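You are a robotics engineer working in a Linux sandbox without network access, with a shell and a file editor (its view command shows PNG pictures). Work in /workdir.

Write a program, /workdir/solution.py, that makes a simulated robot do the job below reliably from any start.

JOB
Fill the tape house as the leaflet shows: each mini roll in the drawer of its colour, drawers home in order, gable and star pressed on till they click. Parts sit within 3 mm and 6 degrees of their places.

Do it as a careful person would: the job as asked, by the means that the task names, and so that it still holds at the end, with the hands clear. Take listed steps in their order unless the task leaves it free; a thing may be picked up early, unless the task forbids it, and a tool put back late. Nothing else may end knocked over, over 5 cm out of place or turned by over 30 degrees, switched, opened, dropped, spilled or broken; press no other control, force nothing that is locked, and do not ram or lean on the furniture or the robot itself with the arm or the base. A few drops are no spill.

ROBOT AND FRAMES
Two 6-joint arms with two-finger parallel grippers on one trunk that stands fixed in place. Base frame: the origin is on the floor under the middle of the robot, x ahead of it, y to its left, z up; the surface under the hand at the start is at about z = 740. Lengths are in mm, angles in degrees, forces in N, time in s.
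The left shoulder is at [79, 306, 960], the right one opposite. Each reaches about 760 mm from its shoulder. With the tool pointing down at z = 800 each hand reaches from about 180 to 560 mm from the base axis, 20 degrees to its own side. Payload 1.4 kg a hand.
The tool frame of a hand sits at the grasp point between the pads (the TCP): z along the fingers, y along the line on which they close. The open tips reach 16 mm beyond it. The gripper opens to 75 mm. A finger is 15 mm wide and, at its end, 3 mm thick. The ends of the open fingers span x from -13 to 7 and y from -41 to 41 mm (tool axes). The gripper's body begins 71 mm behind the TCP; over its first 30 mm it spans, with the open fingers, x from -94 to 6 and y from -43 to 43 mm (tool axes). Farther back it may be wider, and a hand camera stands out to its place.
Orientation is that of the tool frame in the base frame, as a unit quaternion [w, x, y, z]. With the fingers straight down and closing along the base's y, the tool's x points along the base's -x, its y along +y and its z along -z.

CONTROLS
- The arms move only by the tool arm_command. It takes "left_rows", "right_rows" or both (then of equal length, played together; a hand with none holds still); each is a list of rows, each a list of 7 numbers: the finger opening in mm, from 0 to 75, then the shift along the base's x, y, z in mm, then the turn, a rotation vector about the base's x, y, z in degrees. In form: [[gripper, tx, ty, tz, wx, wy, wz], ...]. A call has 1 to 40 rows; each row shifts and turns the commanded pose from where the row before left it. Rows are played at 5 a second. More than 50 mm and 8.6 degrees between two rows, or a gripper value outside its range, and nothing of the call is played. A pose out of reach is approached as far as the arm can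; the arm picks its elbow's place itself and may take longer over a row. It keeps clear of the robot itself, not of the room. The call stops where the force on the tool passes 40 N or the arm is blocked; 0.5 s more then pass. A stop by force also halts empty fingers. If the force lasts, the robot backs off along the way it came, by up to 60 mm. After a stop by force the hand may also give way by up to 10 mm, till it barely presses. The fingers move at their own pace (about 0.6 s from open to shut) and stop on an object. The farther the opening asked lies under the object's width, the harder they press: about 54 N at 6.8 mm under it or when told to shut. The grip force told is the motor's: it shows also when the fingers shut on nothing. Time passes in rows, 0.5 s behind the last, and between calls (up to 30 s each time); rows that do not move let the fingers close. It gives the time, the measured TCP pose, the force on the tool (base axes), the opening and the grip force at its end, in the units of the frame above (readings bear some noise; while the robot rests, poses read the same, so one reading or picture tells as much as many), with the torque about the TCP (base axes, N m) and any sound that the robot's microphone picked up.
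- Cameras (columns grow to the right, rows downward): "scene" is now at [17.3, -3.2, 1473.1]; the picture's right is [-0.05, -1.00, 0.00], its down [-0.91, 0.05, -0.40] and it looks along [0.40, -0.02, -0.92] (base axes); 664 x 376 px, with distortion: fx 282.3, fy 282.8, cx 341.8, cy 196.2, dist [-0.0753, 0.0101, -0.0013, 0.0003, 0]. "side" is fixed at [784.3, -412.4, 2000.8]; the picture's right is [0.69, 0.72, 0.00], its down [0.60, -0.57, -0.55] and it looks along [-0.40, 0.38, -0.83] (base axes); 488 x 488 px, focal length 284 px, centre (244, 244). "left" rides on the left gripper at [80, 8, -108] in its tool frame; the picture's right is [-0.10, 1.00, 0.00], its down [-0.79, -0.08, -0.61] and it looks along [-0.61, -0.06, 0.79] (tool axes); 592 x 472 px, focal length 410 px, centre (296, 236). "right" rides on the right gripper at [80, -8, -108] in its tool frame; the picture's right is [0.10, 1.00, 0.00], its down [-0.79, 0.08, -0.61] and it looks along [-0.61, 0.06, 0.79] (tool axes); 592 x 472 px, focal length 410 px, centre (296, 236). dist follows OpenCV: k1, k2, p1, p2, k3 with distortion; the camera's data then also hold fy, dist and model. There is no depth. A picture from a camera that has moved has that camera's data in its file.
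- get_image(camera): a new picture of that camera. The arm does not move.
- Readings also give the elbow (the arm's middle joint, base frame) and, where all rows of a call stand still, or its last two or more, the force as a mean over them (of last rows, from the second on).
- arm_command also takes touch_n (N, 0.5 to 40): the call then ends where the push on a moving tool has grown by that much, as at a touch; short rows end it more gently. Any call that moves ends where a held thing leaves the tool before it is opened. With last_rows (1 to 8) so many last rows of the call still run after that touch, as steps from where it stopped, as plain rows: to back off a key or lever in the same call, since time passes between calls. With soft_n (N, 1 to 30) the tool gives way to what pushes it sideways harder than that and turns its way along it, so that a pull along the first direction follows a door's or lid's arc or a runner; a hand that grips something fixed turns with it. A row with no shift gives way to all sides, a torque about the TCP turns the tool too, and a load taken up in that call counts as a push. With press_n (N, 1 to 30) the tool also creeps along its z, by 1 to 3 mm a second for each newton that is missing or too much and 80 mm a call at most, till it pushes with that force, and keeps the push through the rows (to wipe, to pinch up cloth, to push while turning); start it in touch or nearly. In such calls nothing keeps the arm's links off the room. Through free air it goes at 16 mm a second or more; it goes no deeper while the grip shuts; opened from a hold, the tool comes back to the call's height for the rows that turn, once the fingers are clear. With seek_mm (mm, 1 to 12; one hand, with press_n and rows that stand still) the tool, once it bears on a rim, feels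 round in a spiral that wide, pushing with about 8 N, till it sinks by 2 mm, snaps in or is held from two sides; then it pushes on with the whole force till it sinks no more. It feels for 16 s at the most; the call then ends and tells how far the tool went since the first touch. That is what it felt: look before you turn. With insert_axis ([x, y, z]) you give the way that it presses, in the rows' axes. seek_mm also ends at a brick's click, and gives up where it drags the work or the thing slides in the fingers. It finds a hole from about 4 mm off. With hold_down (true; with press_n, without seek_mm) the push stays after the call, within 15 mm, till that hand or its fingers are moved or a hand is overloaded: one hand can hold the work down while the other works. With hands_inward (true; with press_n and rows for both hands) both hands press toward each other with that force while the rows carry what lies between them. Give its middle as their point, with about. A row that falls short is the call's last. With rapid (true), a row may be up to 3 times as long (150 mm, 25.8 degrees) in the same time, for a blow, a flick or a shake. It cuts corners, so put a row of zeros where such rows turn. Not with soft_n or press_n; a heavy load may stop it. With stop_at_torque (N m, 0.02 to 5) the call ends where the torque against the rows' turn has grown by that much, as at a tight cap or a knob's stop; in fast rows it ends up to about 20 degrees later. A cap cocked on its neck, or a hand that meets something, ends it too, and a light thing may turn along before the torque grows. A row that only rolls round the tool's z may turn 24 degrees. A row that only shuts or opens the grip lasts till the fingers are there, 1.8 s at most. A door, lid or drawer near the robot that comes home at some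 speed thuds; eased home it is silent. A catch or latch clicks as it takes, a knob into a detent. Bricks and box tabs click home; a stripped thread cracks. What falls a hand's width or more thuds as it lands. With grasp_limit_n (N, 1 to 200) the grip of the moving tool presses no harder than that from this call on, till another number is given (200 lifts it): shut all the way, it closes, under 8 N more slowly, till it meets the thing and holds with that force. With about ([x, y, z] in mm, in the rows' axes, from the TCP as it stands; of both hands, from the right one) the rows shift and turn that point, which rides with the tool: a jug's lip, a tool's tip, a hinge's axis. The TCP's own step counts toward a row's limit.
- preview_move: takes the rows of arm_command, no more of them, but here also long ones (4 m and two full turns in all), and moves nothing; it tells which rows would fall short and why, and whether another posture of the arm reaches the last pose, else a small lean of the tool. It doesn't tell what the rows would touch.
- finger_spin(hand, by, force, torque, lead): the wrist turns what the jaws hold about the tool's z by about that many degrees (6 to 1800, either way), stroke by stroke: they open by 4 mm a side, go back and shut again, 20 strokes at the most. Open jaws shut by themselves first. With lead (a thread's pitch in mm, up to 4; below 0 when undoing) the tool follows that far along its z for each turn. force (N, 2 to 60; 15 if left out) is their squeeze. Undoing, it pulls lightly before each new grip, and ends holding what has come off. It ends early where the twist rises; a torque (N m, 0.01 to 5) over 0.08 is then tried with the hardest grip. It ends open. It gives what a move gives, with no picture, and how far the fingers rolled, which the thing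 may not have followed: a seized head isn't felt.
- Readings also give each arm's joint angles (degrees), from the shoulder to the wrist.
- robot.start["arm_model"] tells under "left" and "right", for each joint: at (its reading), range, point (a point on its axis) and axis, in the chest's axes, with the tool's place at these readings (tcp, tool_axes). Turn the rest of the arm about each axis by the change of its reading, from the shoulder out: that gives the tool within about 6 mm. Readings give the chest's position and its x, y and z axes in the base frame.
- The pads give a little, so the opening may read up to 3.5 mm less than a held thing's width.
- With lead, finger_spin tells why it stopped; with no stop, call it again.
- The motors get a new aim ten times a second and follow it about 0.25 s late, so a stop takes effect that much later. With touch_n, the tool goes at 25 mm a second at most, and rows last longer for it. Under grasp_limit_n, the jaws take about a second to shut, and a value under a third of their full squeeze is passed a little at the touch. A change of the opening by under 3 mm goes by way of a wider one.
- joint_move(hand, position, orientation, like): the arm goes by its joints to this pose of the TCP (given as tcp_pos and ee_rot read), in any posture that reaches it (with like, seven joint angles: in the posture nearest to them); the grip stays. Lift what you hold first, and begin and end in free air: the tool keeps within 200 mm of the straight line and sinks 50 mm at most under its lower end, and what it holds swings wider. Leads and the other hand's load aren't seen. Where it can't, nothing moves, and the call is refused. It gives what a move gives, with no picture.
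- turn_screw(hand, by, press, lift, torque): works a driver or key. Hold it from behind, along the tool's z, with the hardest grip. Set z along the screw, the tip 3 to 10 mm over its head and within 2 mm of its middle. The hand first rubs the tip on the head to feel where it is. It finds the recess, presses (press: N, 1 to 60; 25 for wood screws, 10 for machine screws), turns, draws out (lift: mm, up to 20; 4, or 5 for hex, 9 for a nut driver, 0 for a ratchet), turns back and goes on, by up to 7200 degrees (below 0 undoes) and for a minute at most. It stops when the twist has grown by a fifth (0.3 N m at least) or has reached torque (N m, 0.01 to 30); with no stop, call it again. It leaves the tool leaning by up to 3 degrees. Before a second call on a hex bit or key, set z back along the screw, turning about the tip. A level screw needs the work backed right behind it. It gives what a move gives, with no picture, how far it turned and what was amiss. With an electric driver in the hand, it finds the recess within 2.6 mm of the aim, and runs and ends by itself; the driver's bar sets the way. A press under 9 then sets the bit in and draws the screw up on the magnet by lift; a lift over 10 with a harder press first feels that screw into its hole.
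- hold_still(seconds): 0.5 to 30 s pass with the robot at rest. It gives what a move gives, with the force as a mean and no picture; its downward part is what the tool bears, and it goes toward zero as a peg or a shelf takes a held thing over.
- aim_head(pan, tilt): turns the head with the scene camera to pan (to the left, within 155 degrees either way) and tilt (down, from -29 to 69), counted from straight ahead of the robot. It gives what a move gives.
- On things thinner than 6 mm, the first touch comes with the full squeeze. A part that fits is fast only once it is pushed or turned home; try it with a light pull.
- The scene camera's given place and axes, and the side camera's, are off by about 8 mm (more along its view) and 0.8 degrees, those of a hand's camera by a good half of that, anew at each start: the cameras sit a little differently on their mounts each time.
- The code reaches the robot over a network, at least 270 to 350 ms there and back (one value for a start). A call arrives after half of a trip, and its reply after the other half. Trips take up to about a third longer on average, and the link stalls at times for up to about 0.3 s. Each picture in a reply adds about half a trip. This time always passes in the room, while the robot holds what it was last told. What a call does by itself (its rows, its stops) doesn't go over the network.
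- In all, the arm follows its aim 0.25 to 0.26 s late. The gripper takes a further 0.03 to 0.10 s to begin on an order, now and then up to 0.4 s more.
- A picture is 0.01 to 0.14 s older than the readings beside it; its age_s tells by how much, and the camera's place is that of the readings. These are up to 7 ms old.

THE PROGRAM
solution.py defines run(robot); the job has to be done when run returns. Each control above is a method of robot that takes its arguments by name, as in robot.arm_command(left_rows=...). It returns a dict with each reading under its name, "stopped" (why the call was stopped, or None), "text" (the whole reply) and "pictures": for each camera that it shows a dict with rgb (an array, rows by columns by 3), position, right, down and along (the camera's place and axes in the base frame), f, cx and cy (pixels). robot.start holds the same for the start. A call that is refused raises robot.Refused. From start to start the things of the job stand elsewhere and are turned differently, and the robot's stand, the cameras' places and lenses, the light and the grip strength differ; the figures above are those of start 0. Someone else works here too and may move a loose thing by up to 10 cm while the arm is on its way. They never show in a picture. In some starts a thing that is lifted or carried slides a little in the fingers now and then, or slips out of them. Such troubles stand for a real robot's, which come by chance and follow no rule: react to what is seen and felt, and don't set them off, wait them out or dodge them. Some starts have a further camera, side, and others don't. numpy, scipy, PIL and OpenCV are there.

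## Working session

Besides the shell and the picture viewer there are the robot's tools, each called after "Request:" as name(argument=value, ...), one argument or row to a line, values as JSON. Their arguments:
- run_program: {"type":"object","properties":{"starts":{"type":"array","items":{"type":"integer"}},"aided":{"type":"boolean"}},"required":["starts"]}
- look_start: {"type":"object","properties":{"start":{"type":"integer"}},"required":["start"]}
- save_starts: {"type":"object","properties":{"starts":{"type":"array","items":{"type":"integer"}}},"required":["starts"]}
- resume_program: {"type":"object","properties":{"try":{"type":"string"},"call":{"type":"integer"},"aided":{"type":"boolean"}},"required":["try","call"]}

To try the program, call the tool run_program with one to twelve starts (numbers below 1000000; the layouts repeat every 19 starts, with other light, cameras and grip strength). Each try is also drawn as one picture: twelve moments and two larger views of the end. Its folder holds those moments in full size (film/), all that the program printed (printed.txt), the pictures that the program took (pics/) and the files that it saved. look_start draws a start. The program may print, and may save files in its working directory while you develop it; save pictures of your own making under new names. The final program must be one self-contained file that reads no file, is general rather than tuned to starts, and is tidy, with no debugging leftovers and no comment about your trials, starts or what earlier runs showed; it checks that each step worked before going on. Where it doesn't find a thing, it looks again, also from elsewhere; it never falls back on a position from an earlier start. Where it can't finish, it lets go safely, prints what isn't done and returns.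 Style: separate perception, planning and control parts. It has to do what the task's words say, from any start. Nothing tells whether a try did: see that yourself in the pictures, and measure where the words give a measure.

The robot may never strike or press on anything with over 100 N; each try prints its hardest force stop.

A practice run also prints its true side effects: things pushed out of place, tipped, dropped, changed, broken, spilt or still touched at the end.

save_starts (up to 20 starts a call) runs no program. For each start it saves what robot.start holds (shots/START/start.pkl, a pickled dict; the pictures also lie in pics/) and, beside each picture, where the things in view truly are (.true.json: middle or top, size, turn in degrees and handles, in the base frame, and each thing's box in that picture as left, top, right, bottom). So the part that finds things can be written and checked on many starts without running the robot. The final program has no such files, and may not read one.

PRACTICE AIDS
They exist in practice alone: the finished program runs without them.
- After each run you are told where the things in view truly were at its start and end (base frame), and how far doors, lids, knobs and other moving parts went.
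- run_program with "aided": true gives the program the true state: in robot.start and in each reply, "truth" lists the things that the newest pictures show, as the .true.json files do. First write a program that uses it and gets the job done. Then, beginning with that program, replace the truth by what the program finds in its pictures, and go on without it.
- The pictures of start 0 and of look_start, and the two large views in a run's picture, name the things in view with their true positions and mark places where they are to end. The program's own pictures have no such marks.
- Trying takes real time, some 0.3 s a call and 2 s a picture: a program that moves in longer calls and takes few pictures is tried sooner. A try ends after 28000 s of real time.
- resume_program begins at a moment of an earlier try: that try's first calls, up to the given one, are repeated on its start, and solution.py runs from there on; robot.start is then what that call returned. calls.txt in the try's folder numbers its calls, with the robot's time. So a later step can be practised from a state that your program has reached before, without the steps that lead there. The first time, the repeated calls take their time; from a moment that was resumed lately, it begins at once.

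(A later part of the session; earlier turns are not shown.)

```bash
cd /workdir/dev; cat trk0.py shp0.py lib0.py x_base.py
```

```text
FOCAL=409.5
class Picture:
    def __init__(s,data):
        s.rgb=np.asarray(data['rgb']);s.f=data['f'];s.centre=np.array([data['cx'],data['cy']])-.5
        s.told=pose(data['position'],np.array([data['right'],data['down'],data['along']]).T)
        s.told[:3,:3]=Rotation.from_matrix(s.told[:3,:3]).as_matrix()
        lg=np.log(cv2.GaussianBlur(s.rgb.astype(np.float32),(0,0),.7)+20)
        s.tone=lg@np.array([[.4,1.0,-.5],[.45,-1.0,-.5],[.15,0,1.0]],np.float32)
        s.gx=cv2.Scharr(s.tone,-1,1,0,scale=1/32);s.gy=cv2.Scharr(s.tone,-1,0,1,scale=1/32)
        s.free=np.ones(s.rgb.shape[:2],np.uint8);s.free[:3]=s.free[-3:]=0;s.free[:,:3]=s.free[:,-3:]=0
    def pixels(s,P): return P[...,:2]/np.maximum(P[...,2:],1)*s.f+s.centre
    def is_free(s,u):
        i=np.rint(u).astype(int);return s.free[i[...,1].clip(0,471),i[...,0].clip(0,591)]>0
    def grain(s,sig):
        a=(s.gx**2).sum(2);b=(s.gy**2).sum(2);c=(s.gx*s.gy).sum(2);t=a+b+.03**2
        return cv2.GaussianBlur(np.dstack([(a-b)/t,2*c/t])*s.free[...,None],(0,0),sig)
    def lines(s,shape,T,idx):
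        P=carry(T,shape.points[idx]);u=s.pixels(P);t=s.pixels(P+shape.directions[idx]@T[:3,:3].T*.1)-u
        L=np.linalg.norm(t,axis=1,keepdims=True)+1e-9
        return P,u,np.c_[-t[:,1],t[:,0]]/L,L[:,0]*P[:,2]/s.f*10
    def visible(s,shape,T,others=()):
        idx=np.arange(len(shape.points));P,u,n,fs=s.lines(shape,T,idx)
        idx=idx[(P[:,2]>20)&s.is_free(u)&(fs>.25)]
        idx=idx[~shape.solids.hides(shape.points[idx],inverse(T)[:3,3])]
        for sh,To in others:
            idx=idx[~sh.solids.hides(carry(inverse(To)@T,shape.points[idx]),inverse(To)[:3,3])]
        return idx
    def edges(s,u,n,reach):
        o=np.arange(-reach-1,reach+1.01,.5,dtype=np.float32)
        m=(u[:,None]+o[None,:,None]*n[:,None]).astype(np.float32)
        gx=cv2.remap(s.gx,m,None,cv2.INTER_CUBIC);gy=cv2.remap(s.gy,m,None,cv2.INTER_CUBIC)
        nx,ny=n[:,0,None,None],n[:,1,None,None]
        a=np.linalg.norm(gx*nx+gy*ny,axis=2);b=np.linalg.norm(gy*nx-gx*ny,axis=2)
        c=a[:,1:-1];pk=(c>=a[:,:-2])&(c>a[:,2:])&(c>1.5*b[:,1:-1])&(c>.01)
        st=c**2/(c**2+.03**2)
        sc=pk*st*np.exp(-.5*(o[1:-1]/(.6*reach))**2)
        k=sc.argmax(1);r=np.arange(len(u))
        l,mid,h=a[r,k],a[r,k+1],a[r,k+2]
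        off=o[k+1]+.25*((h-l)/np.maximum(2*mid-l-h,1e-9)).clip(-1,1)
        return off,st[r,k]*pk[r,k]
def jac(pic,P,n):
    # d(offset)/d(point in camera)
    g=np.c_[n,-(n*P[:,:2]).sum(1)/P[:,2]]*pic.f/P[:,2:]
    return g
DD=dict(w=24.,d=24.,h=26.,wall=3.,floor=3.,kr=5.5,k0=30.,k1=36.,kz=13.,sr=3.5)
def mk_drawer(p):
    w,d,h,t,f=p['w'],p['d'],p['h'],p['wall'],p['floor']
    S=[box((-d,-d+t),(-w,w),(0,h)),box((d-t,d),(-w,w),(0,h)),box((-d+t,d-t),(-w,-w+t),(0,h)),box((-d+t,d-t),(w-t,w),(0,h)),box((-d+t,d-t),(-w+t,w-t),(0,f))]
    K=[prism(circle(p['kr']-.1,12,(0,p['kz'])),0,(-p['k1'],-p['k0'])),prism(circle(p['sr'],6,(0,p['kz'])),0,(-p['k0'],-d))]
    return Shape(S,4.3,K,[ring_stroke(p['kr'],(0,p['kz']),0,-p['k1'],12),ring_stroke(p['kr'],(0,p['kz']),0,-p['k0'],12)])
RD=dict(ro=17.5,rc=12.5,ri=11.,h=15.)
def mk_roll(p):
    o=circle(p['ro'],16);i=circle(p['ri']+.2,16)
    S=[prism([o[k],o[k-1],i[k-1],i[k]],2,(0,p['h'])) for k in range(16)]
    return Shape([],None,S,[ring_stroke(r,(0,0),2,z,n) for r,z,n in((p['ro'],p['h'],32),(p['ro'],0,32),(p['rc'],p['h'],16),(p['ri'],p['h'],24),(p['ri'],0,16))])
HD=dict(bx0=-.5,bx1=82.,by=112.5,bz=18.,wy=109.5,pitch=53.5,cw=50.,ch=28.,z1=50.,back=54.,tx0=-4.,tx1=58.,ty=114.5,tz0=80.,tz1=94.,hx=27.,hy=56.,hr=3.5,pz0=2.,pz1=16.,py=109.)
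def mk_house(p):
    g=p.get;pt,cw=p['pitch'],p['cw']/2
    S=[box((p['bx0'],p['bx1']),(-p['by'],p['by']),(0,p['bz'])),box((p['tx0'],p['tx1']),(-p['ty'],p['ty']),(p['tz0'],p['tz1']))]
    Z=(p['bz'],p['tz0']);e=[-p['wy']]+[c*pt+s*cw for c in(-1.5,-.5,.5,1.5) for s in(-1,1)]+[p['wy']]
    S+=[box((0,50),e[k:k+2],Z) for k in range(0,10,2)]+[box((50,p['back']),(-p['wy'],p['wy']),Z),box((0,50),(e[1],e[-2]),(p['bz']+p['ch'],p['z1']))]
    Ln=[ring_stroke(p['hr'],(p['hx'],s*p['hy']),2,p['tz1'],12) for s in(-1,1)]+outline_strokes([(-p['py'],p['pz0']),(p['py'],p['pz0']),(p['py'],p['pz1']),(-p['py'],p['pz1'])],0,p['bx0'],6.3)
    return Shape(S,6.3,(),Ln)
GD=dict(hx=30.,hy=125.,hz=16.,t=8.,L=112.5,e=5.,top=70.,fl=15.,by=100.,b0=2.,b1=62.,wz=27.,wr=16.,sy=7.,sx=4.)
def mk_gable(p):
    z=p['hz'];S=[box((-p['hx'],p['hx']),(-p['hy'],p['hy']),(0,z)),prism([(-p['L'],z),(p['L'],z),(p['L'],z+p['e']),(p['fl'],z+p['top']),(-p['fl'],z+p['top']),(-p['L'],z+p['e'])],0,(-p['t'],p['t']))]
    Ln=outline_strokes([(-p['by'],z+p['b0']),(p['by'],z+p['b0']),(0,z+p['b1'])],0,-p['t'],6.3)+[ring_stroke(p['wr'],(0,z+p['wz']),0,-p['t'],20)]+outline_strokes([(a*p['sx'],b*p['sy']) for a,b in((1,1),(1,-1),(-1,-1),(-1,1))],2,z+p['top'],3.1)
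    return Shape(S,6.3,(),Ln)
SD=dict(hx=25.,hy=30.,hz=18.,t=6.,R=24.2,r=11.,c=50.6,sw=7.5)
def mk_star(p):
    a=np.radians(36*np.arange(10));rr=np.array([p['R'],p['r']]*5);O=np.c_[np.sin(a)*rr,np.cos(a)*rr+p['c']];t=(-p['t'],p['t'])
    S=[box((-p['hx'],p['hx']),(-p['hy'],p['hy']),(0,p['hz']))]+[prism([O[k-1],O[k],O[k+1],(0,p['c'])],0,t) for k in range(0,10,2)]+[box(t,(-p['sw'],p['sw']),(p['hz'],p['c']))]
    return Shape(S,3.1)
import pickle,sys,time,glob
for f in('dev/src/00_head.py','dev/src/10_geometry.py','dev/trk0.py','dev/shp0.py'): exec(open('/workdir/'+f).read())
np.set_printoptions(precision=1,suppress=True,linewidth=200)
def quat(q): return Rotation.from_quat(list(q[1:])+[q[0]]).as_matrix()
def finger(sg,w):
    P=[(7,0,16),(-5,0,16),(7,2,16),(-5,2,16)],[(7,0,-11),(-25,0,-11),(7,6.5,-11),(-25,6.5,-11)],[(7,0,-50),(-54,0,-50),(7,23,-50),(-54,23,-50)],[(7,0,-62),(-64,0,-62),(7,23,-62),(-64,23,-62)]
    return [(np.array(P[k]+P[k+1])+[0,w/2,0])*[1,sg,1] for k in range(3)]
def load(run):
    out=[]
    for k,d,a in pickle.load(open(run+'/log.pkl','rb')):
        if k!='look': continue
        h=a['cam'];p=Picture(d['pictures'][h]);st=a['state'];p.hand=h;p.q=np.delete(st[h+'_joint angles'],2);p.w=st[h+'_gripper_width'];p.truth=d.get('truth');p.st=st
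        p.tool=pose(st[h+'_tcp_pos'],quat(st[h+'_ee_rot']))
        m=np.zeros((472,592),np.uint8)
        for S in finger(1,p.w)+finger(-1,p.w)+[box((-60,8),(-60,60),(-61,-100))]:
            cv2.fillConvexPoly(m,cv2.convexHull(p.pixels(carry(inverse(p.told)@p.tool,S)).astype(np.int32)),1)
        p.free[cv2.dilate(m,np.ones((31,31)))>0]=0
        out.append(p)
    return out
def tpose(t):
    T=upright(t['centre'][0],t['centre'][1],740,t['yaw']+90)
    return T@shift({'little drawer':6,'plywood house':-39}.get(t['name'],0))
def draw(pic,items,sc=2,crop=None):
    im=cv2.resize(pic.rgb[...,::-1],None,fx=sc,fy=sc,interpolation=cv2.INTER_CUBIC)
    for sh,T in items:
        for u in pic.lines(sh,T,pic.visible(sh,T))[1]: cv2.circle(im,tuple(np.rint((u+.5)*sc-.5).astype(int)),1 if sc>2 else 0,(255,0,255),-1)
    if crop: im=im[int(crop[2]*sc):int(crop[3]*sc),int(crop[0]*sc):int(crop[1]*sc)]
    return im[::-1,::-1].copy()
def tile(ims,cols,name='v/a.png'):
    H=max(i.shape[0] for i in ims);W=max(i.shape[1] for i in ims)
    ims=[cv2.copyMakeBorder(i,0,H-i.shape[0],0,W-i.shape[1],0) for i in ims]
    while len(ims)%cols: ims.append(ims[0]*0)
    cv2.imwrite(name,np.vstack([np.hstack(ims[j:j+cols]) for j in range(0,len(ims),cols)]))
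import numpy as np, pickle, time, cv2
from scipy.spatial.transform import Rotation as Ro
np.set_printoptions(precision=1,suppress=True,linewidth=200)
def rot(ax,deg): return Ro.from_rotvec(np.radians(deg)*np.eye(3)['xyz'.index(ax)]).as_matrix()
R0=np.diag([-1.,1,-1]); MI=np.diag([1.,-1,1])
def quat(q): return Ro.from_quat(list(q[1:])+[q[0]]).as_matrix()
def fk(hand,q):
    d=lambda a:np.array([np.sin(np.radians(a)),0,np.cos(np.radians(a))])
    W=np.array([20.,0,0])+264*d(q[1])+252.24*d(q[1]+q[2]-13.76)+74*d(q[1]+q[2]+q[3])
    Z=rot('z',-q[0]);R=Z@rot('y',q[1]+q[2]+q[3]-180)@rot('x',q[4]-90)@rot('z',q[5])@R0
    p=Z@W+R@[44,0,166.3]+[60,300,960]
    return (p,R) if hand=='left' else (MI@p,MI@R@MI)
def ik(hand,p,R):
    if hand=='right': p,R=MI@p,MI@R@MI
    W=p-R@[44,0,166.3]-[60,300,960]
    az=np.degrees(np.arctan2(W[1],W[0]))
    b,c,q6=Ro.from_matrix(rot('z',-az)@R@R0).as_euler('YXZ',degrees=True)
    r=np.hypot(W[0],W[1])-20+74*np.sin(np.radians(b)); z=W[2]+74*np.cos(np.radians(b))
    D=np.hypot(r,z)
    if D>516.2: return None
    e=np.degrees(np.arccos((D*D-264**2-252.24**2)/2/264/252.24))
    q2=np.degrees(np.arctan2(r,z)-np.arctan2(252.24*np.sin(np.radians(e)),264+252.24*np.cos(np.radians(e))))
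    return np.array([-az,q2,e+13.76,b+180-q2-e-13.76,c+90,q6])
def tool(yaw,tilt): return rot('z',yaw)@rot('y',-tilt)@R0
class X:
    def __init__(s,robot):
        s.r=robot;s.last=robot.start;s.log=[]
        s.cmd={h:(np.array(robot.start[h+'_tcp_pos']),quat(robot.start[h+'_ee_rot'])) for h in('left','right')}
        s.g={h:75 for h in s.cmd}
    def pose(s,h): return np.array(s.last[h+'_tcp_pos']),quat(s.last[h+'_ee_rot'])
    def rec(s,kind,rep,**k):
        d={a:b for a,b in rep.items() if a not in('arm_model',)}
        d['pictures']={c:dict(p) for c,p in rep.get('pictures',{}).items()}
        s.log.append((kind,d,k))
    def go(s,h,p,R=None,g=None,step=30,ang=6,frm='cmd',still=0,quiet=False,**kw):
        p0,Ra=s.cmd[h] if frm=='cmd' else s.pose(h)
        R=Ra if R is None else R
        if g is not None: s.g[h]=g
        dp=np.array(p,float)-p0;w=Ro.from_matrix(R@Ra.T).as_rotvec(degrees=True)
        n=int(max(1,np.ceil(np.linalg.norm(dp)/step),np.ceil(np.linalg.norm(w)/ang)))
        rows=[[s.g[h],*(dp/n),*(w/n)]]*n+[[s.g[h],0,0,0,0,0,0]]*still
        t=time.time()
        s.last=s.r.arm_command(**{h+'_rows':[[float(v) for v in r] for r in rows]},**kw)
        s.cmd[h]=(np.array(p,float),R)
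        s.rec('go',s.last,h=h,p=p,R=R)
        pm,Rm=s.pose(h)
        if not quiet: print('go',h,np.array(p,float),'err',pm-p,Ro.from_matrix(Rm@R.T).as_rotvec(degrees=True),'F',s.last[h+'_ft_force'],'w',s.last[h+'_gripper_width'],s.last['stopped'],list(s.last.get('pictures',{})),'t',s.last['t'],'%.1fs'%(time.time()-t))
        return s.last
    def look(s,c,**k):
        r=s.r.get_image(camera=c);s.rec('look',r,cam=c,state={a:b for a,b in s.last.items() if a not in('pictures','arm_model','truth')},**k);return r
    def save(s): pickle.dump(s.log,open('log.pkl','wb'))
    def both(s,T,g=None,step=45,ang=8,still=0):
        n=1;D={}
        for h,(p,R) in T.items():
            p0,Ra=s.cmd[h];dp=np.array(p,float)-p0;w=Ro.from_matrix(R@Ra.T).as_rotvec(degrees=True);D[h]=(dp,w)
            n=int(max(n,np.ceil(np.linalg.norm(dp)/step),np.ceil(np.linalg.norm(w)/ang)))
            if g is not None: s.g[h]=g
            s.cmd[h]=(np.array(p,float),R)
        s.last=s.r.arm_command(**{h+'_rows':[[float(v) for v in [s.g[h],*(dp/n),*(w/n)]]]*n+[[s.g[h],0,0,0,0,0,0]]*still for h,(dp,w) in D.items()})
        s.rec('go2',s.last,T=T)
        print([ (s.pose(h)[0]-T[h][0]) for h in T],s.last['stopped'],s.last['t'],[l for l in s.last['text'].split('\n') if 'reach' in l])
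def polar(h,az,r,z,yaw,tilt):
    a=np.radians(az);return np.array([60+r*np.cos(a),(300 if h=='left' else -300)+r*np.sin(a),z]),tool(az+yaw,tilt)
LO=np.array([-148,-88,14,-88,2,-118]);HI=np.array([173,118,175,88,178,118])
def jgo(x,h,p,R,g=None,still=0,**kw):
    q0=ik(h,*x.cmd[h]);q1=ik(h,np.array(p,float),R)
    if q1 is None or (q1<LO+2).any() or (q1>HI-2).any(): print('unreach',h,p,q1);return False
    if g is not None: x.g[h]=g
    for n in range(1,40):
        P=[fk(h,q0+(q1-q0)*k/n) for k in range(n+1)]
        rows=[[x.g[h],*(b[0]-a[0]),*Ro.from_matrix(b[1]@a[1].T).as_rotvec(degrees=True)] for a,b in zip(P,P[1:])]
        A=np.array(rows)
        if np.linalg.norm(A[:,1:4],axis=1).max()<45 and np.linalg.norm(A[:,4:],axis=1).max()<8.4: break
    rows=[[float(v) for v in r] for r in rows]+[[x.g[h],0,0,0,0,0,0]]*still
    x.last=x.r.arm_command(**{h+'_rows':rows},**kw);x.cmd[h]=(np.array(p,float),R);x.rec('go',x.last,h=h,p=p,R=R)
    if x.last['stopped'] or 'reach' in x.last['text']: print('STOP',x.last['stopped'],x.last['text'][-200:]);x.cmd[h]=x.pose(h)
    return True
def view(x,h,target,yaw,tilt,dist,g=0,up=13,side=0):
    # look at target: seen `up` degrees toward the free part of the picture
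    R=tool(yaw,tilt);a=np.radians(37.6-up);d=np.array([-np.sin(a),np.sin(np.radians(side)),np.cos(a)])
    p=np.array(target)-R@(d*dist+[80,0,-108])
    if p[2]<800: print('low',p);return False
    q=ik(h,p,R)
    if q is None or (q<LO+2).any() or (q>HI-2).any(): return False
    c=x.cmd[h]
    if jgo(x,h,p,R,g=g,still=1): x.look(h);return True
```

```bash
cd /workdir/dev; cat a10.py a3.py a4.py e2.py e3.py mont.py; cat ../shots/0/pics/*.true.json | head -c 3000; ls ../shots/0 ../shots/0/pics
```

```text
exec(open('dev/lib0.py').read())
from scipy.optimize import least_squares
MIR=np.diag([1.,-1,1,1]);MOUNT=pose((79.7,7.8,-107.9),Rotation.from_rotvec([-28.44,-31.38,91.77],degrees=True).as_matrix())
def chain(q):
    F=[shift(60,300,960)@turn('z',-q[0])];F.append(F[-1]@shift(20)@turn('y',q[1]));F.append(F[-1]@shift(z=264)@turn('y',q[2]))
    F.append(F[-1]@shift(-60,0,245)@turn('y',q[3]));F.append(F[-1]@shift(z=74)@turn('x',90-q[4]));F.append(F[-1]@turn('z',-q[5]));F.append(F[-1]@shift(44,0,166.3))
    return F
def grav(q):
    F=chain(q);M=[(1.47,carry(F[1],(0,0,130))),(.98,carry(F[2],(-50,0,125))),(.47,carry(F[3],(-35,0,55))),(.4,carry(F[4],(0,0,10))),(.55,carry(F[5],(0,0,75)))]
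    ax=[None,F[1][:3,1],F[2][:3,1],F[3][:3,1],-F[4][:3,0],-F[5][:3,2]]
    return np.array([0]+[sum(np.cross(c-F[j][:3,3],[0,0,-9.81e-3*m])@ax[j] for m,c in M[j-1:]) for j in range(1,6)])
D=pickle.load(open('dev/cams.pkl','rb'))
def run(use):
  tot=[]
  for S in D:
    for h in('left','right'):
        L=[d for d in S if d['hand']==h]
        if len(L)<14: continue
        X=[]
        for d in L:
            C,H,told=d['C'],d['H'],d['told']
            if h=='right': m=np.diag([-1.,1,1,1]);C=MIR@C@m;told=MIR@told@m;s=np.diag([-1,1,1,1,-1,-1]);H=s@H@s
            cov=np.linalg.inv(H+1e-4*np.eye(6))*.6**2+np.diag([.3,.3,.3,.05,.05,.05])**2
            X.append((d,C,np.linalg.inv(np.linalg.cholesky(cov)),grav(d['q']),inverse(chain(d['q'])[-1]@MOUNT)@told))
        def errs(v):
            o=[]
            for d,C,W,g,fix in X:
                q=d['q']+v[:6]+v[12:18]*g+v[18:24]*np.sign(d['dq'])+v[24:30]*np.tanh(g/.05)+v[36:42]*(d['q']-[0,30,80,60,90,0])/57.3
                o.append(to_step(inverse(shift(60,300,920)@from_step(v[30:36])@shift(-60,-300,-920)@chain(q)[-1]@MOUNT@fix@from_step(v[6:12]))@C))
            return np.array(o)
        sig=np.r_[[3]*6,5,5,5,.6,.6,.6,[1 if 'g' in use else 1e-4]*6,[1 if 'b' in use else 1e-4]*6,[1 if 's' in use else 1e-4]*6,np.r_[[12 if "B" in use else 1e-4]*3,[1 if "R" in use else 1e-4]*2,1e-4],[1 if 'k' in use else 1e-4]*6]
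        act=np.where(sig>1e-3)[0]
        def full(x): v=np.zeros(42);v[act]=x;return v
        x=np.zeros(len(act));f=lambda x:np.array([a[2]@e for a,e in zip(X,errs(full(x)))])
        for it in range(12):
            r=f(x)
            if it in(0,2,5): J=np.stack([(f(x+1e-3*e)-r)/1e-3 for e in np.eye(len(x))],2)
            w=1/(1+(r**2).sum(1)/(12 if it>2 else 1e3));x=x-np.linalg.solve(np.einsum('n,nia,nib->ab',w,J,J)+np.diag(1/sig[act]**2),np.einsum('n,nia,ni->a',w,J,r)+x/sig[act]**2)
        v=full(x);e=errs(v);np.set_printoptions(precision=2);c=(12*np.log1p((r**2).sum(1)/12)).sum()+((x/sig[act])**2).sum();tot.append(c)
        if use in SHOW: print(use,h[0],len(L),'cost %.0f'%c,'med',np.median(abs(e),0),'off',v[:6].round(1),'mount',v[6:12].round(1),*[(k,v[a:a+6]) for k,a in(('g',12),('b',18),('s',24),('B',30),('k',36)) if k in use])
  print(use,np.round(tot),sum(tot))
SHOW=sys.argv[1].split(',')
for u in sys.argv[2].split(','): run(u)
exec(open('dev/lib0.py').read())
SH={'little drawer':mk_drawer(DD),'mini roll':mk_roll(RD),'plywood house':mk_house(HD)}
def camfit(p,C0):
    items=[(SH[t['name']],tpose(t)) for t in p.truth if t['name'] in SH and 'house' not in t['name']]
    house=[(SH[t['name']],tpose(t)) for t in p.truth if 'house' in t['name']]
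    G=p.grain(2.0);best=(-1,None)
    fr=p.free.copy();p.free[:]=1;p.free[:3]=p.free[-3:]=0;p.free[:,:3]=p.free[:,-3:]=0
    V=[(sh,T,p.visible(sh,inverse(C0)@T,[(a,inverse(C0)@b) for a,b in house])) for sh,T in items];p.free=fr
    if sum(len(v[2]) for v in V)<200: return None
    W=np.vstack([carry(T,sh.points[i]) for sh,T,i in V])[::3];N=np.vstack([p.lines(sh,inverse(C0)@T,i)[2] for sh,T,i in V])[::3]
    n2=np.c_[N[:,0]**2-N[:,1]**2,2*N[:,0]*N[:,1]]
    rng=np.random.default_rng(0);mu=np.zeros(6);sg=np.array([4,4,6,2.5,2.5,2.5])
    X=mu+sg*rng.normal(size=(6000,6))
    for it in range(6):
        R=Rotation.from_rotvec(X[:,3:],degrees=True).as_matrix()
        u=p.pixels((carry(inverse(C0),W)[None]-X[:,None,:3])@R);i=np.rint(u).astype(int)
        sc=(G[i[...,1].clip(0,471),i[...,0].clip(0,591)]*n2).sum((1,2))
        top=X[np.argsort(-sc)[:20]];X=np.vstack([top,np.repeat(top,60,0)+sg*.35*.7**it*rng.normal(size=(1200,6))*[2,2,2,1,1,1]])
    C=C0@from_step(top[0])
    for reach in(4,4,3,3,2,2,2):
        H=np.diag(1/np.array([10,10,10,5,5,5.])**2);b=-H@to_step(inverse(C0)@C);n=0;sup=[]
        for sh,T in items:
            Tc=inverse(C)@T;i=p.visible(sh,Tc,[(a,inverse(C)@bb) for a,bb in house])
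            if len(i)<20: continue
            P,u,nn,_=p.lines(sh,Tc,i);o,w=p.edges(u,nn,reach);g=jac(p,P,nn);J=-np.c_[g,np.cross(P,g)*np.pi/180]
            w=w/(1+(o/(.4*reach))**2)**2;H+=J.T@(J*w[:,None]);b+=J.T@(w*o);sup.append(w.mean())
        C=C@from_step(np.linalg.solve(H,b))
    return C,len(sup),np.mean(sup) if sup else 0,H
if __name__=='__main__':
  for run in sys.argv[1:]:
    P=load(run);res=[]
    for p in P:
        r=camfit(p,p.told);res.append(r)
    pickle.dump(res,open(run+'/cam.pkl','wb'))
    if run==sys.argv[1]:
      for p,r in zip(P,res):
        if r: print(p.hand,p.q.round(),r[1],'%.2f'%r[2],r[0][:3,3]-p.told[:3,3],turn_vector(r[0][:3,:3]@p.told[:3,:3].T))
      tile([draw(p,[(SH[t['name']],inverse(r[0])@tpose(t)) for t in p.truth if t['name'] in SH],1.6) for p,r in list(zip(P,res))[4:8] if r],2)
exec(open('dev/lib0.py').read())
from scipy.spatial import cKDTree
import scipy.sparse as sp, scipy.sparse.linalg as spl
def ba(P,cams,objs,MK,DIM,reaches=(3,3,2.5,2,2,2,1.5,1.5),dsig=2.):
    # objs: list per picture of (key,name,T0,sig); returns refined cams, poses
    keys={};T={};S={}
    for L in objs:
        for key,name,T0,sig in L:
            if key not in keys: keys[key]=len(keys);T[key]=T0.copy();S[key]=(T0,sig)
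    dn=[(n,k) for n in DIM for k in DIM[n]];D0={n:dict(DIM[n]) for n in DIM};C0=[c.copy() for c in cams]
    nc,no=6*len(P),6*len(keys);N=nc+no+len(dn)
    for reach in reaches:
        SH={n:MK[n](DIM[n]) for n in MK};dP={}
        for n in DIM:
            o=[]
            for k in DIM[n]:
                s2=MK[n]({**DIM[n],k:DIM[n][k]+.02});d,i=cKDTree(s2.points).query(SH[n].points);o.append((s2.points[i]-SH[n].points)/.02*(d<.2)[:,None])
            dP[n]=np.array(o)
        H=np.zeros((N,N));b=np.zeros(N);rs={n:[] for n in MK}
        for ci,(p,L) in enumerate(zip(P,objs)):
            Ci=inverse(cams[ci])
            for key,name,_,_ in L:
                sh=SH[name];Tc=Ci@T[key]
                if Tc[2,3]<50 or Tc[2,3]>520: continue
                i=p.visible(sh,Tc,[(SH[n2],Ci@T[k2]) for k2,n2,_,_ in L if k2!=key and np.linalg.norm(T[k2][:3,3]-T[key][:3,3])<250])
                if len(i)<25: continue
                Pc,u,nn,_=p.lines(sh,Tc,i);o,w=p.edges(u,nn,reach);g=jac(p,Pc,nn);go=g@Tc[:3,:3]
                w=w/(1+(o/(.4*reach))**2)**2
                if w.mean()<.2: continue
                rs[name].append(np.sqrt((w*o*o).sum()/w.sum()))
                J=np.c_[-g,-np.cross(Pc,g)*np.pi/180,go,np.cross(sh.points[i],go)*np.pi/180]
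                ix=np.r_[6*ci+np.arange(6),nc+6*keys[key]+np.arange(6)]
                if name in DIM: J=np.c_[J,(dP[name][:,i]*go).sum(2).T];ix=np.r_[ix,[nc+no+j for j,x in enumerate(dn) if x[0]==name]]
                H[np.ix_(ix,ix)]+=J.T@(J*w[:,None]);b[ix]+=J.T@(w*o)
        Hc=[H[6*i:6*i+6,6*i:6*i+6].copy() for i in range(len(P))]
        e=np.concatenate([to_step(inverse(a)@c) for a,c in zip(C0,cams)]+[to_step(inverse(S[k][0])@T[k]) for k in keys]+[[DIM[n][k]-D0[n][k] for n,k in dn]])
        W=1/np.concatenate([[8,8,8,2,2,2]]*len(P)+[S[k][1] for k in keys]+[[dsig]*len(dn)])**2
        x=np.linalg.solve(H+np.diag(W),b-W*e)
        cams=[c@from_step(x[6*i:6*i+6]) for i,c in enumerate(cams)]
        for k,j in keys.items(): T[k]=T[k]@from_step(x[nc+6*j:nc+6*j+6])
        for j,(n,k) in enumerate(dn): DIM[n][k]+=x[nc+no+j]
    print({n:(len(v),round(np.mean(v),2)) for n,v in rs.items() if v})
    return cams,T,Hc
MK={'little drawer':mk_drawer,'mini roll':mk_roll,'plywood house':mk_house}
def gather(runs):
    P=[];C=[];O=[]
    for run in runs:
        for p,r in zip(load(run),pickle.load(open(run+'/cam.pkl','rb'))):
            if r is None or r[2]<.38 or r[1]<3: continue
            p.run=run;P.append(p);C.append(r[0]);O.append([((run,tuple(t['centre'])),t['name'],tpose(t),[.15,.15,.01,.01,.01,.15] if 'house' not in t['name'] else [2,.15,.01,.01,.01,.15]) for t in p.truth if t['name'] in MK])
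    return P,C,O
if __name__=='__main__':
    P,C,O=gather(['runs/003_start2','runs/005_start2','runs/005_start3','runs/005_start10']);print(len(P))
    HD.update(hx=23,hy=55,bx0=0);DIM={'little drawer':DD,'mini roll':RD,'plywood house':HD}
    C,T,Hc=ba(P,C,O,MK,DIM,(4,4,3,3,2.5,2,2,2,1.5,1.5))
    for n in DIM: print({k:round(float(v),2) for k,v in DIM[n].items()})
    print([to_step(inverse(T0)@T[k]) for k,n,T0,_ in {o[0]:o for L in O for o in L}.values() if 'house' in n])
    pickle.dump((C,T,DIM),open('dev/ba1.pkl','wb'))
    SH={n:MK[n](DIM[n]) for n in MK}
    sel=sorted(range(len(P)),key=lambda i:-sum(len(P[i].visible(SH[n],inverse(C[i])@T[k])) for k,n,_,_ in O[i] if 'house' in n))
    tile([draw(P[i],[(SH[n],inverse(C[i])@T[k]) for k,n,_,_ in O[i]],2.2,(80,510,20,340)) for i in sel[:8:2]],2)
def run(robot):
    x=X(robot);t0=time.time();print('wall',t0)
    V=[((20,280,1000,0,0),(45,280,1000,0,0),0),((-5,280,1000,0,0),(15,280,1000,0,0),0),((-35,280,1000,0,0),(-15,280,1000,0,0),0),
       ((-40,450,950,0,0),(-20,450,950,0,0),30),((-10,460,950,0,0),(5,460,950,0,0),50),((10,450,950,0,0),(35,450,950,0,0),75),
       ((15,420,920,-60,0),(20,420,920,60,0),0),((0,520,930,-80,15),(0,520,930,80,15),0),((-30,380,900,60,10),(-10,380,900,-30,10),0),((0,330,900,-20,25),(35,380,900,-60,10),0)]
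    for l,r,g in V:
        x.both({'left':polar('left',*l),'right':polar('right',*r)},g=g,still=1)
        x.look('left');x.look('right')
    x.save();print('wall',time.time()-t0)
def run(robot):
    x=X(robot);T=robot.start['truth'];H=[t for t in T if 'house' in t['name']][0];c=np.array(H['centre']);n=0
    rng=np.random.default_rng(int(c[0]))
    for h,sg in(('left',1),('right',-1)):
        o='right' if h=='left' else 'left'
        jgo(x,o,*polar(o,-sg*25,260,1000,0,0))
        tg=[(c+rot('z',H['yaw'])@[u,0,10],(260,330),7) for u in(-70,70)]
        tg+=[(np.array([620,270,790]) if h=='left' else np.array([610,-270,770]),(240,300),5)]
        for t,(d0,d1),m in tg:
            k=0
            for _ in range(300):
                az=np.degrees(np.arctan2(t[1]-sg*300,t[0]-60));yaw=az+rng.uniform(-100,100);tilt=rng.uniform(-10,40);dist=rng.uniform(d0,d1)
                R=tool(yaw,tilt);a=np.radians(37.6-15);p=t-R@(np.array([-np.sin(a),0,np.cos(a)])*dist+[80,0,-108])
                if p[2]<885 or p[0]>640 or np.hypot(p[0]-60,p[1]-sg*300)<260 or p[0]<230: continue
                if view(x,h,t,yaw,tilt,dist,g=int(rng.choice([0,0,0,20,45,75])),up=15): k+=1;n+=1
                if k>=m: break
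    x.save();print(n)
import sys,cv2,numpy as np
# usage: mont.py cols scale rot files...
cols=int(sys.argv[1]);sc=float(sys.argv[2]);r=int(sys.argv[3]);fs=sys.argv[4:]
ims=[]
for f in fs:
    im=cv2.imread(f)
    if r: im=im[::-1,::-1].copy()
    im=cv2.resize(im,None,fx=sc,fy=sc,interpolation=cv2.INTER_CUBIC if sc>1 else cv2.INTER_AREA)
    cv2.putText(im,f.split('/')[-1][:-4],(5,18),0,.6,(0,255,255),2);ims.append(im)
H=max(i.shape[0] for i in ims);W=max(i.shape[1] for i in ims)
ims=[cv2.copyMakeBorder(i,0,H-i.shape[0],0,W-i.shape[1],0) for i in ims]
while len(ims)%cols: ims.append(ims[0]*0)
cv2.imwrite('/workdir/v/a.png',np.vstack([np.hstack(ims[j:j+cols]) for j in range(0,len(ims),cols)]))
{"time_s": 0.0, "things": [{"name": "plywood house", "centre": [416.0, -197.0, 787.0], "size": [229.0, 86.0, 94.0], "yaw": -172.0, "tilt": 0, "foot_top_z": [740.0, 834.0]}, {"name": "little drawer", "centre": [561.0, -436.0, 753.0], "size": [48.0, 60.0, 26.0], "yaw": 163.0, "tilt": 0, "foot_top_z": [740.0, 766.0]}, {"name": "mini roll", "centre": [573.0, 64.0, 747.0], "size": [35.0, 35.0, 15.0], "yaw": -144.0, "tilt": 0, "foot_top_z": [740.0, 755.0], "box": [37, 293, 72, 320]}, {"name": "little drawer", "centre": [443.0, -83.0, 753.0], "size": [48.0, 60.0, 26.0], "yaw": 162.0, "tilt": 0, "foot_top_z": [740.0, 766.0]}, {"name": "mini roll", "centre": [592.0, -512.0, 747.0], "size": [35.0, 35.0, 15.0], "yaw": -65.0, "tilt": 0, "foot_top_z": [740.0, 755.0]}, {"name": "little drawer", "centre": [550.0, -354.0, 753.0], "size": [48.0, 60.0, 26.0], "yaw": -2.0, "tilt": 0, "foot_top_z": [740.0, 766.0]}, {"name": "mini roll", "centre": [357.0, -62.0, 747.0], "size": [35.0, 35.0, 15.0], "yaw": -58.0, "tilt": 0, "foot_top_z": [740.0, 755.0]}, {"name": "little drawer", "centre": [479.0, 152.0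, 753.0], "size": [48.0, 60.0, 26.0], "yaw": -55.0, "tilt": 0, "foot_top_z": [740.0, 766.0], "box": [56, 216, 129, 278]}, {"name": "mini roll", "centre": [359.0, 8.0, 747.0], "size": [35.0, 35.0, 15.0], "yaw": -136.0, "tilt": 0, "foot_top_z": [740.0, 755.0]}, {"name": "little drawer", "centre": [377.0, -381.0, 753.0], "size": [48.0, 60.0, 26.0], "yaw": 93.0, "tilt": 0, "foot_top_z": [740.0, 766.0]}, {"name": "mini roll", "centre": [668.0, -73.0, 747.0], "size": [35.0, 35.0, 15.0], "yaw": -14.0, "tilt": 0, "foot_top_z": [740.0, 755.0], "box": [0, 349, 11, 371]}, {"name": "little drawer", "centre": [404.0, 308.0, 753.0], "size": [48.0, 60.0, 26.0], "yaw": 84.0, "tilt": 0, "foot_top_z": [740.0, 766.0], "box": [179, 131, 242, 198]}, {"name": "mini roll", "centre": [553.0, 388.0, 747.0], "size": [35.0, 35.0, 15.0], "yaw": -67.0, "tilt": 0, "foot_top_z": [740.0, 755.0], "box": [298, 254, 329, 285]}, {"name": "little drawer", "centre": [677.0, 403.0, 753.0], "size": [48.0, 60.0, 26.0], "yaw": 53.0, "tilt": 0, "foot_top_z": [740.0, 766.0], "box": [311, 312, 362, 359]}, {"name": "mini roll", "centre": [318.0, -548.0, 747.0], "size": [35.0, 35.0, 15.0], "yaw": -20.0, "tilt": 0, "foot_top_z": [740.0, 755.0]}, {"name": "little drawer", "centre": [461.0, -329.0, 753.0], "size": [48.0, 60.0, 26.0], "yaw": -165.0, "tilt": 0, "foot_top_z": [740.0, 766.0]}]}{"time_s": 0.0, "things": [{"name": "plywood house", "centre": [416.0, -197.0, 787.0], "size": [229.0, 86.0, 94.0], "yaw": -172.0, "tilt": 0, "foot_top_z": [740.0, 834.0], "box": [502, 166, 592, 370]}, {"name": "little drawer", "centre": [561.0, -436.0, 753.0], "size": [48.0, 60.0, 26.0], "yaw": 163.0, "tilt": 0, "foot_top_z": [740.0, 766.0], "box": [321, 289, 367, 333]}, {"name": "mini roll", "centre": [573.0, 64.0, 747.0], "size": [35.0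, 35.0, 15.0], "yaw": -144.0, "tilt": 0, "foot_top_z": [740.0, 755.0]}, {"name": "little drawer", ../shots/0:
pics
start.pkl

../shots/0/pics:
000_left.json
000_left.png
000_left.true.json
000_right.json
000_right.png
000_right.true.json
000_scene.json
000_scene.png
000_scene.true.json
000_side.json
000_side.png
000_side.true.json
```

View /workdir/start0/pics/000_scene.png

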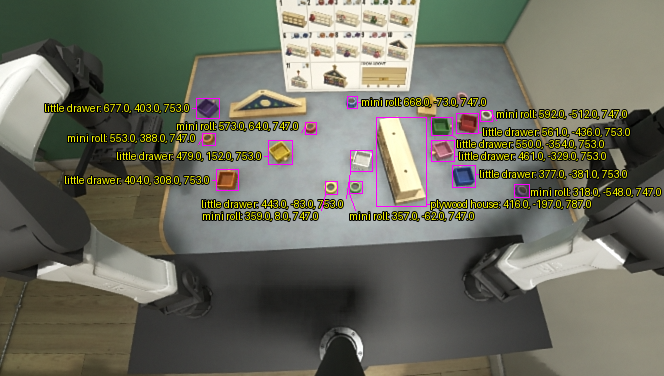

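```bash
cd /workdir; ls runs/004_start3/pics | head -30; python3 dev/mont.py 3 0.8 1 $(ls runs/004_start3/pics/*.png | grep -v 000_ | head -6)
```

```text
000_left.json
000_left.png
000_right.json
000_right.png
000_scene.json
000_scene.png
000_side.json
000_side.png
002_left.json
002_left.png
003_right.json
003_right.png
006_left.json
006_left.png
007_right.json
007_right.png
009_left.json
009_left.png
010_right.json
010_right.png
013_left.json
013_left.png
014_right.json
014_right.png
016_left.json
016_left.png
017_right.json
017_right.png
020_left.json
020_left.png
```

View /workdir/v/a.png

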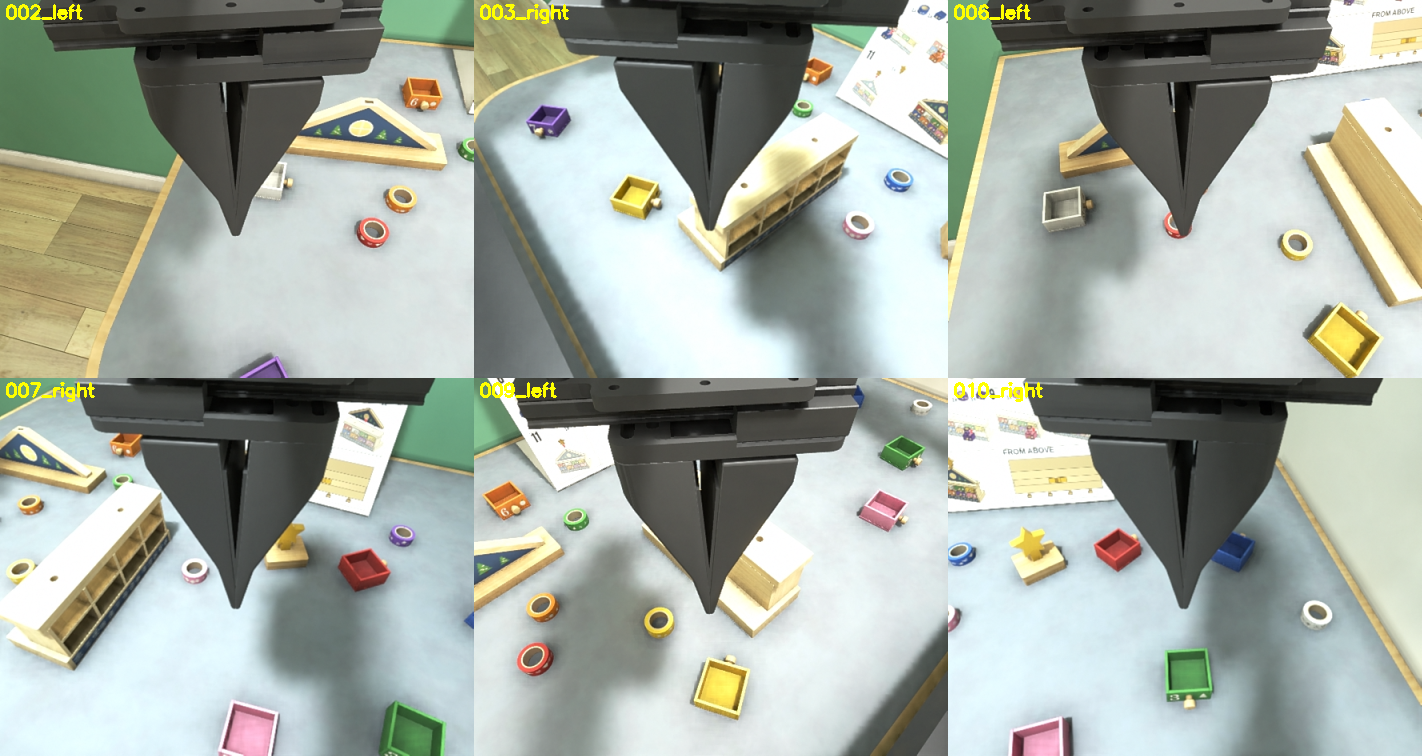

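```bash
cd /workdir; cat > dev/lay.py <<'EOF'
import json,glob,numpy as np,cv2,pickle
COL=['red','white','green','yellow','blue','orange','purple','pink']
BGR=[(0,0,220),(200,200,200),(0,160,0),(0,220,220),(220,80,0),(0,130,255),(160,0,130),(200,150,255)]
ims=[]
for s in range(19):
    fs=glob.glob(f'shots/{s}/pics/*.true.json');L=max((json.load(open(f))['things'] for f in fs),key=len)
    allt={(t['name'],tuple(t['centre'])):t for f in fs for t in json.load(open(f))['things']}
    im=np.full((330,690,3),255,np.uint8)
    px=lambda p:(int(345-p[1]*.5),int(330-(p[0]-200)*.5))
    for sg in(1,-1):
        for r,c in((490,(200,255,200)),(636,(255,220,200))): cv2.circle(im,px((60,300*sg)),int(r*.5),c,1)
    nd=nr=0
    for t in allt.values():
        a=np.radians(t['yaw']);R=np.array([[np.cos(a),-np.sin(a)],[np.sin(a),np.cos(a)]]);c=np.array(t['centre'][:2]);w,d=np.array(t['size'][:2])/2
        col=(0,0,0)
        if 'drawer' in t['name']: col=BGR[nd%8];nd+=1
        if 'roll' in t['name']: col=BGR[nr%8];nr+=1;cv2.circle(im,px(c),9,col,2);continue
        P=np.array([px(c+R@v) for v in([-w,-d],[w,-d],[w,d],[-w,d])]);cv2.polylines(im,[P],True,col,2)
        cv2.line(im,px(c+R@[0,-d]),px(c+R@[0,-d-(40 if 'house' in t['name'] else 10)]),col,2)
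    cv2.putText(im,str(s),(5,25),0,1,(0,0,0),2);cv2.rectangle(im,(0,0),(689,329),(0,0,0),1);ims.append(im)
ims+= [ims[0]*0]*2
cv2.imwrite('v/a.png',np.vstack([np.hstack(ims[j:j+3]) for j in range(0,21,3)]))
EOF
python3 dev/lay.py
```

```text
(no output)
```

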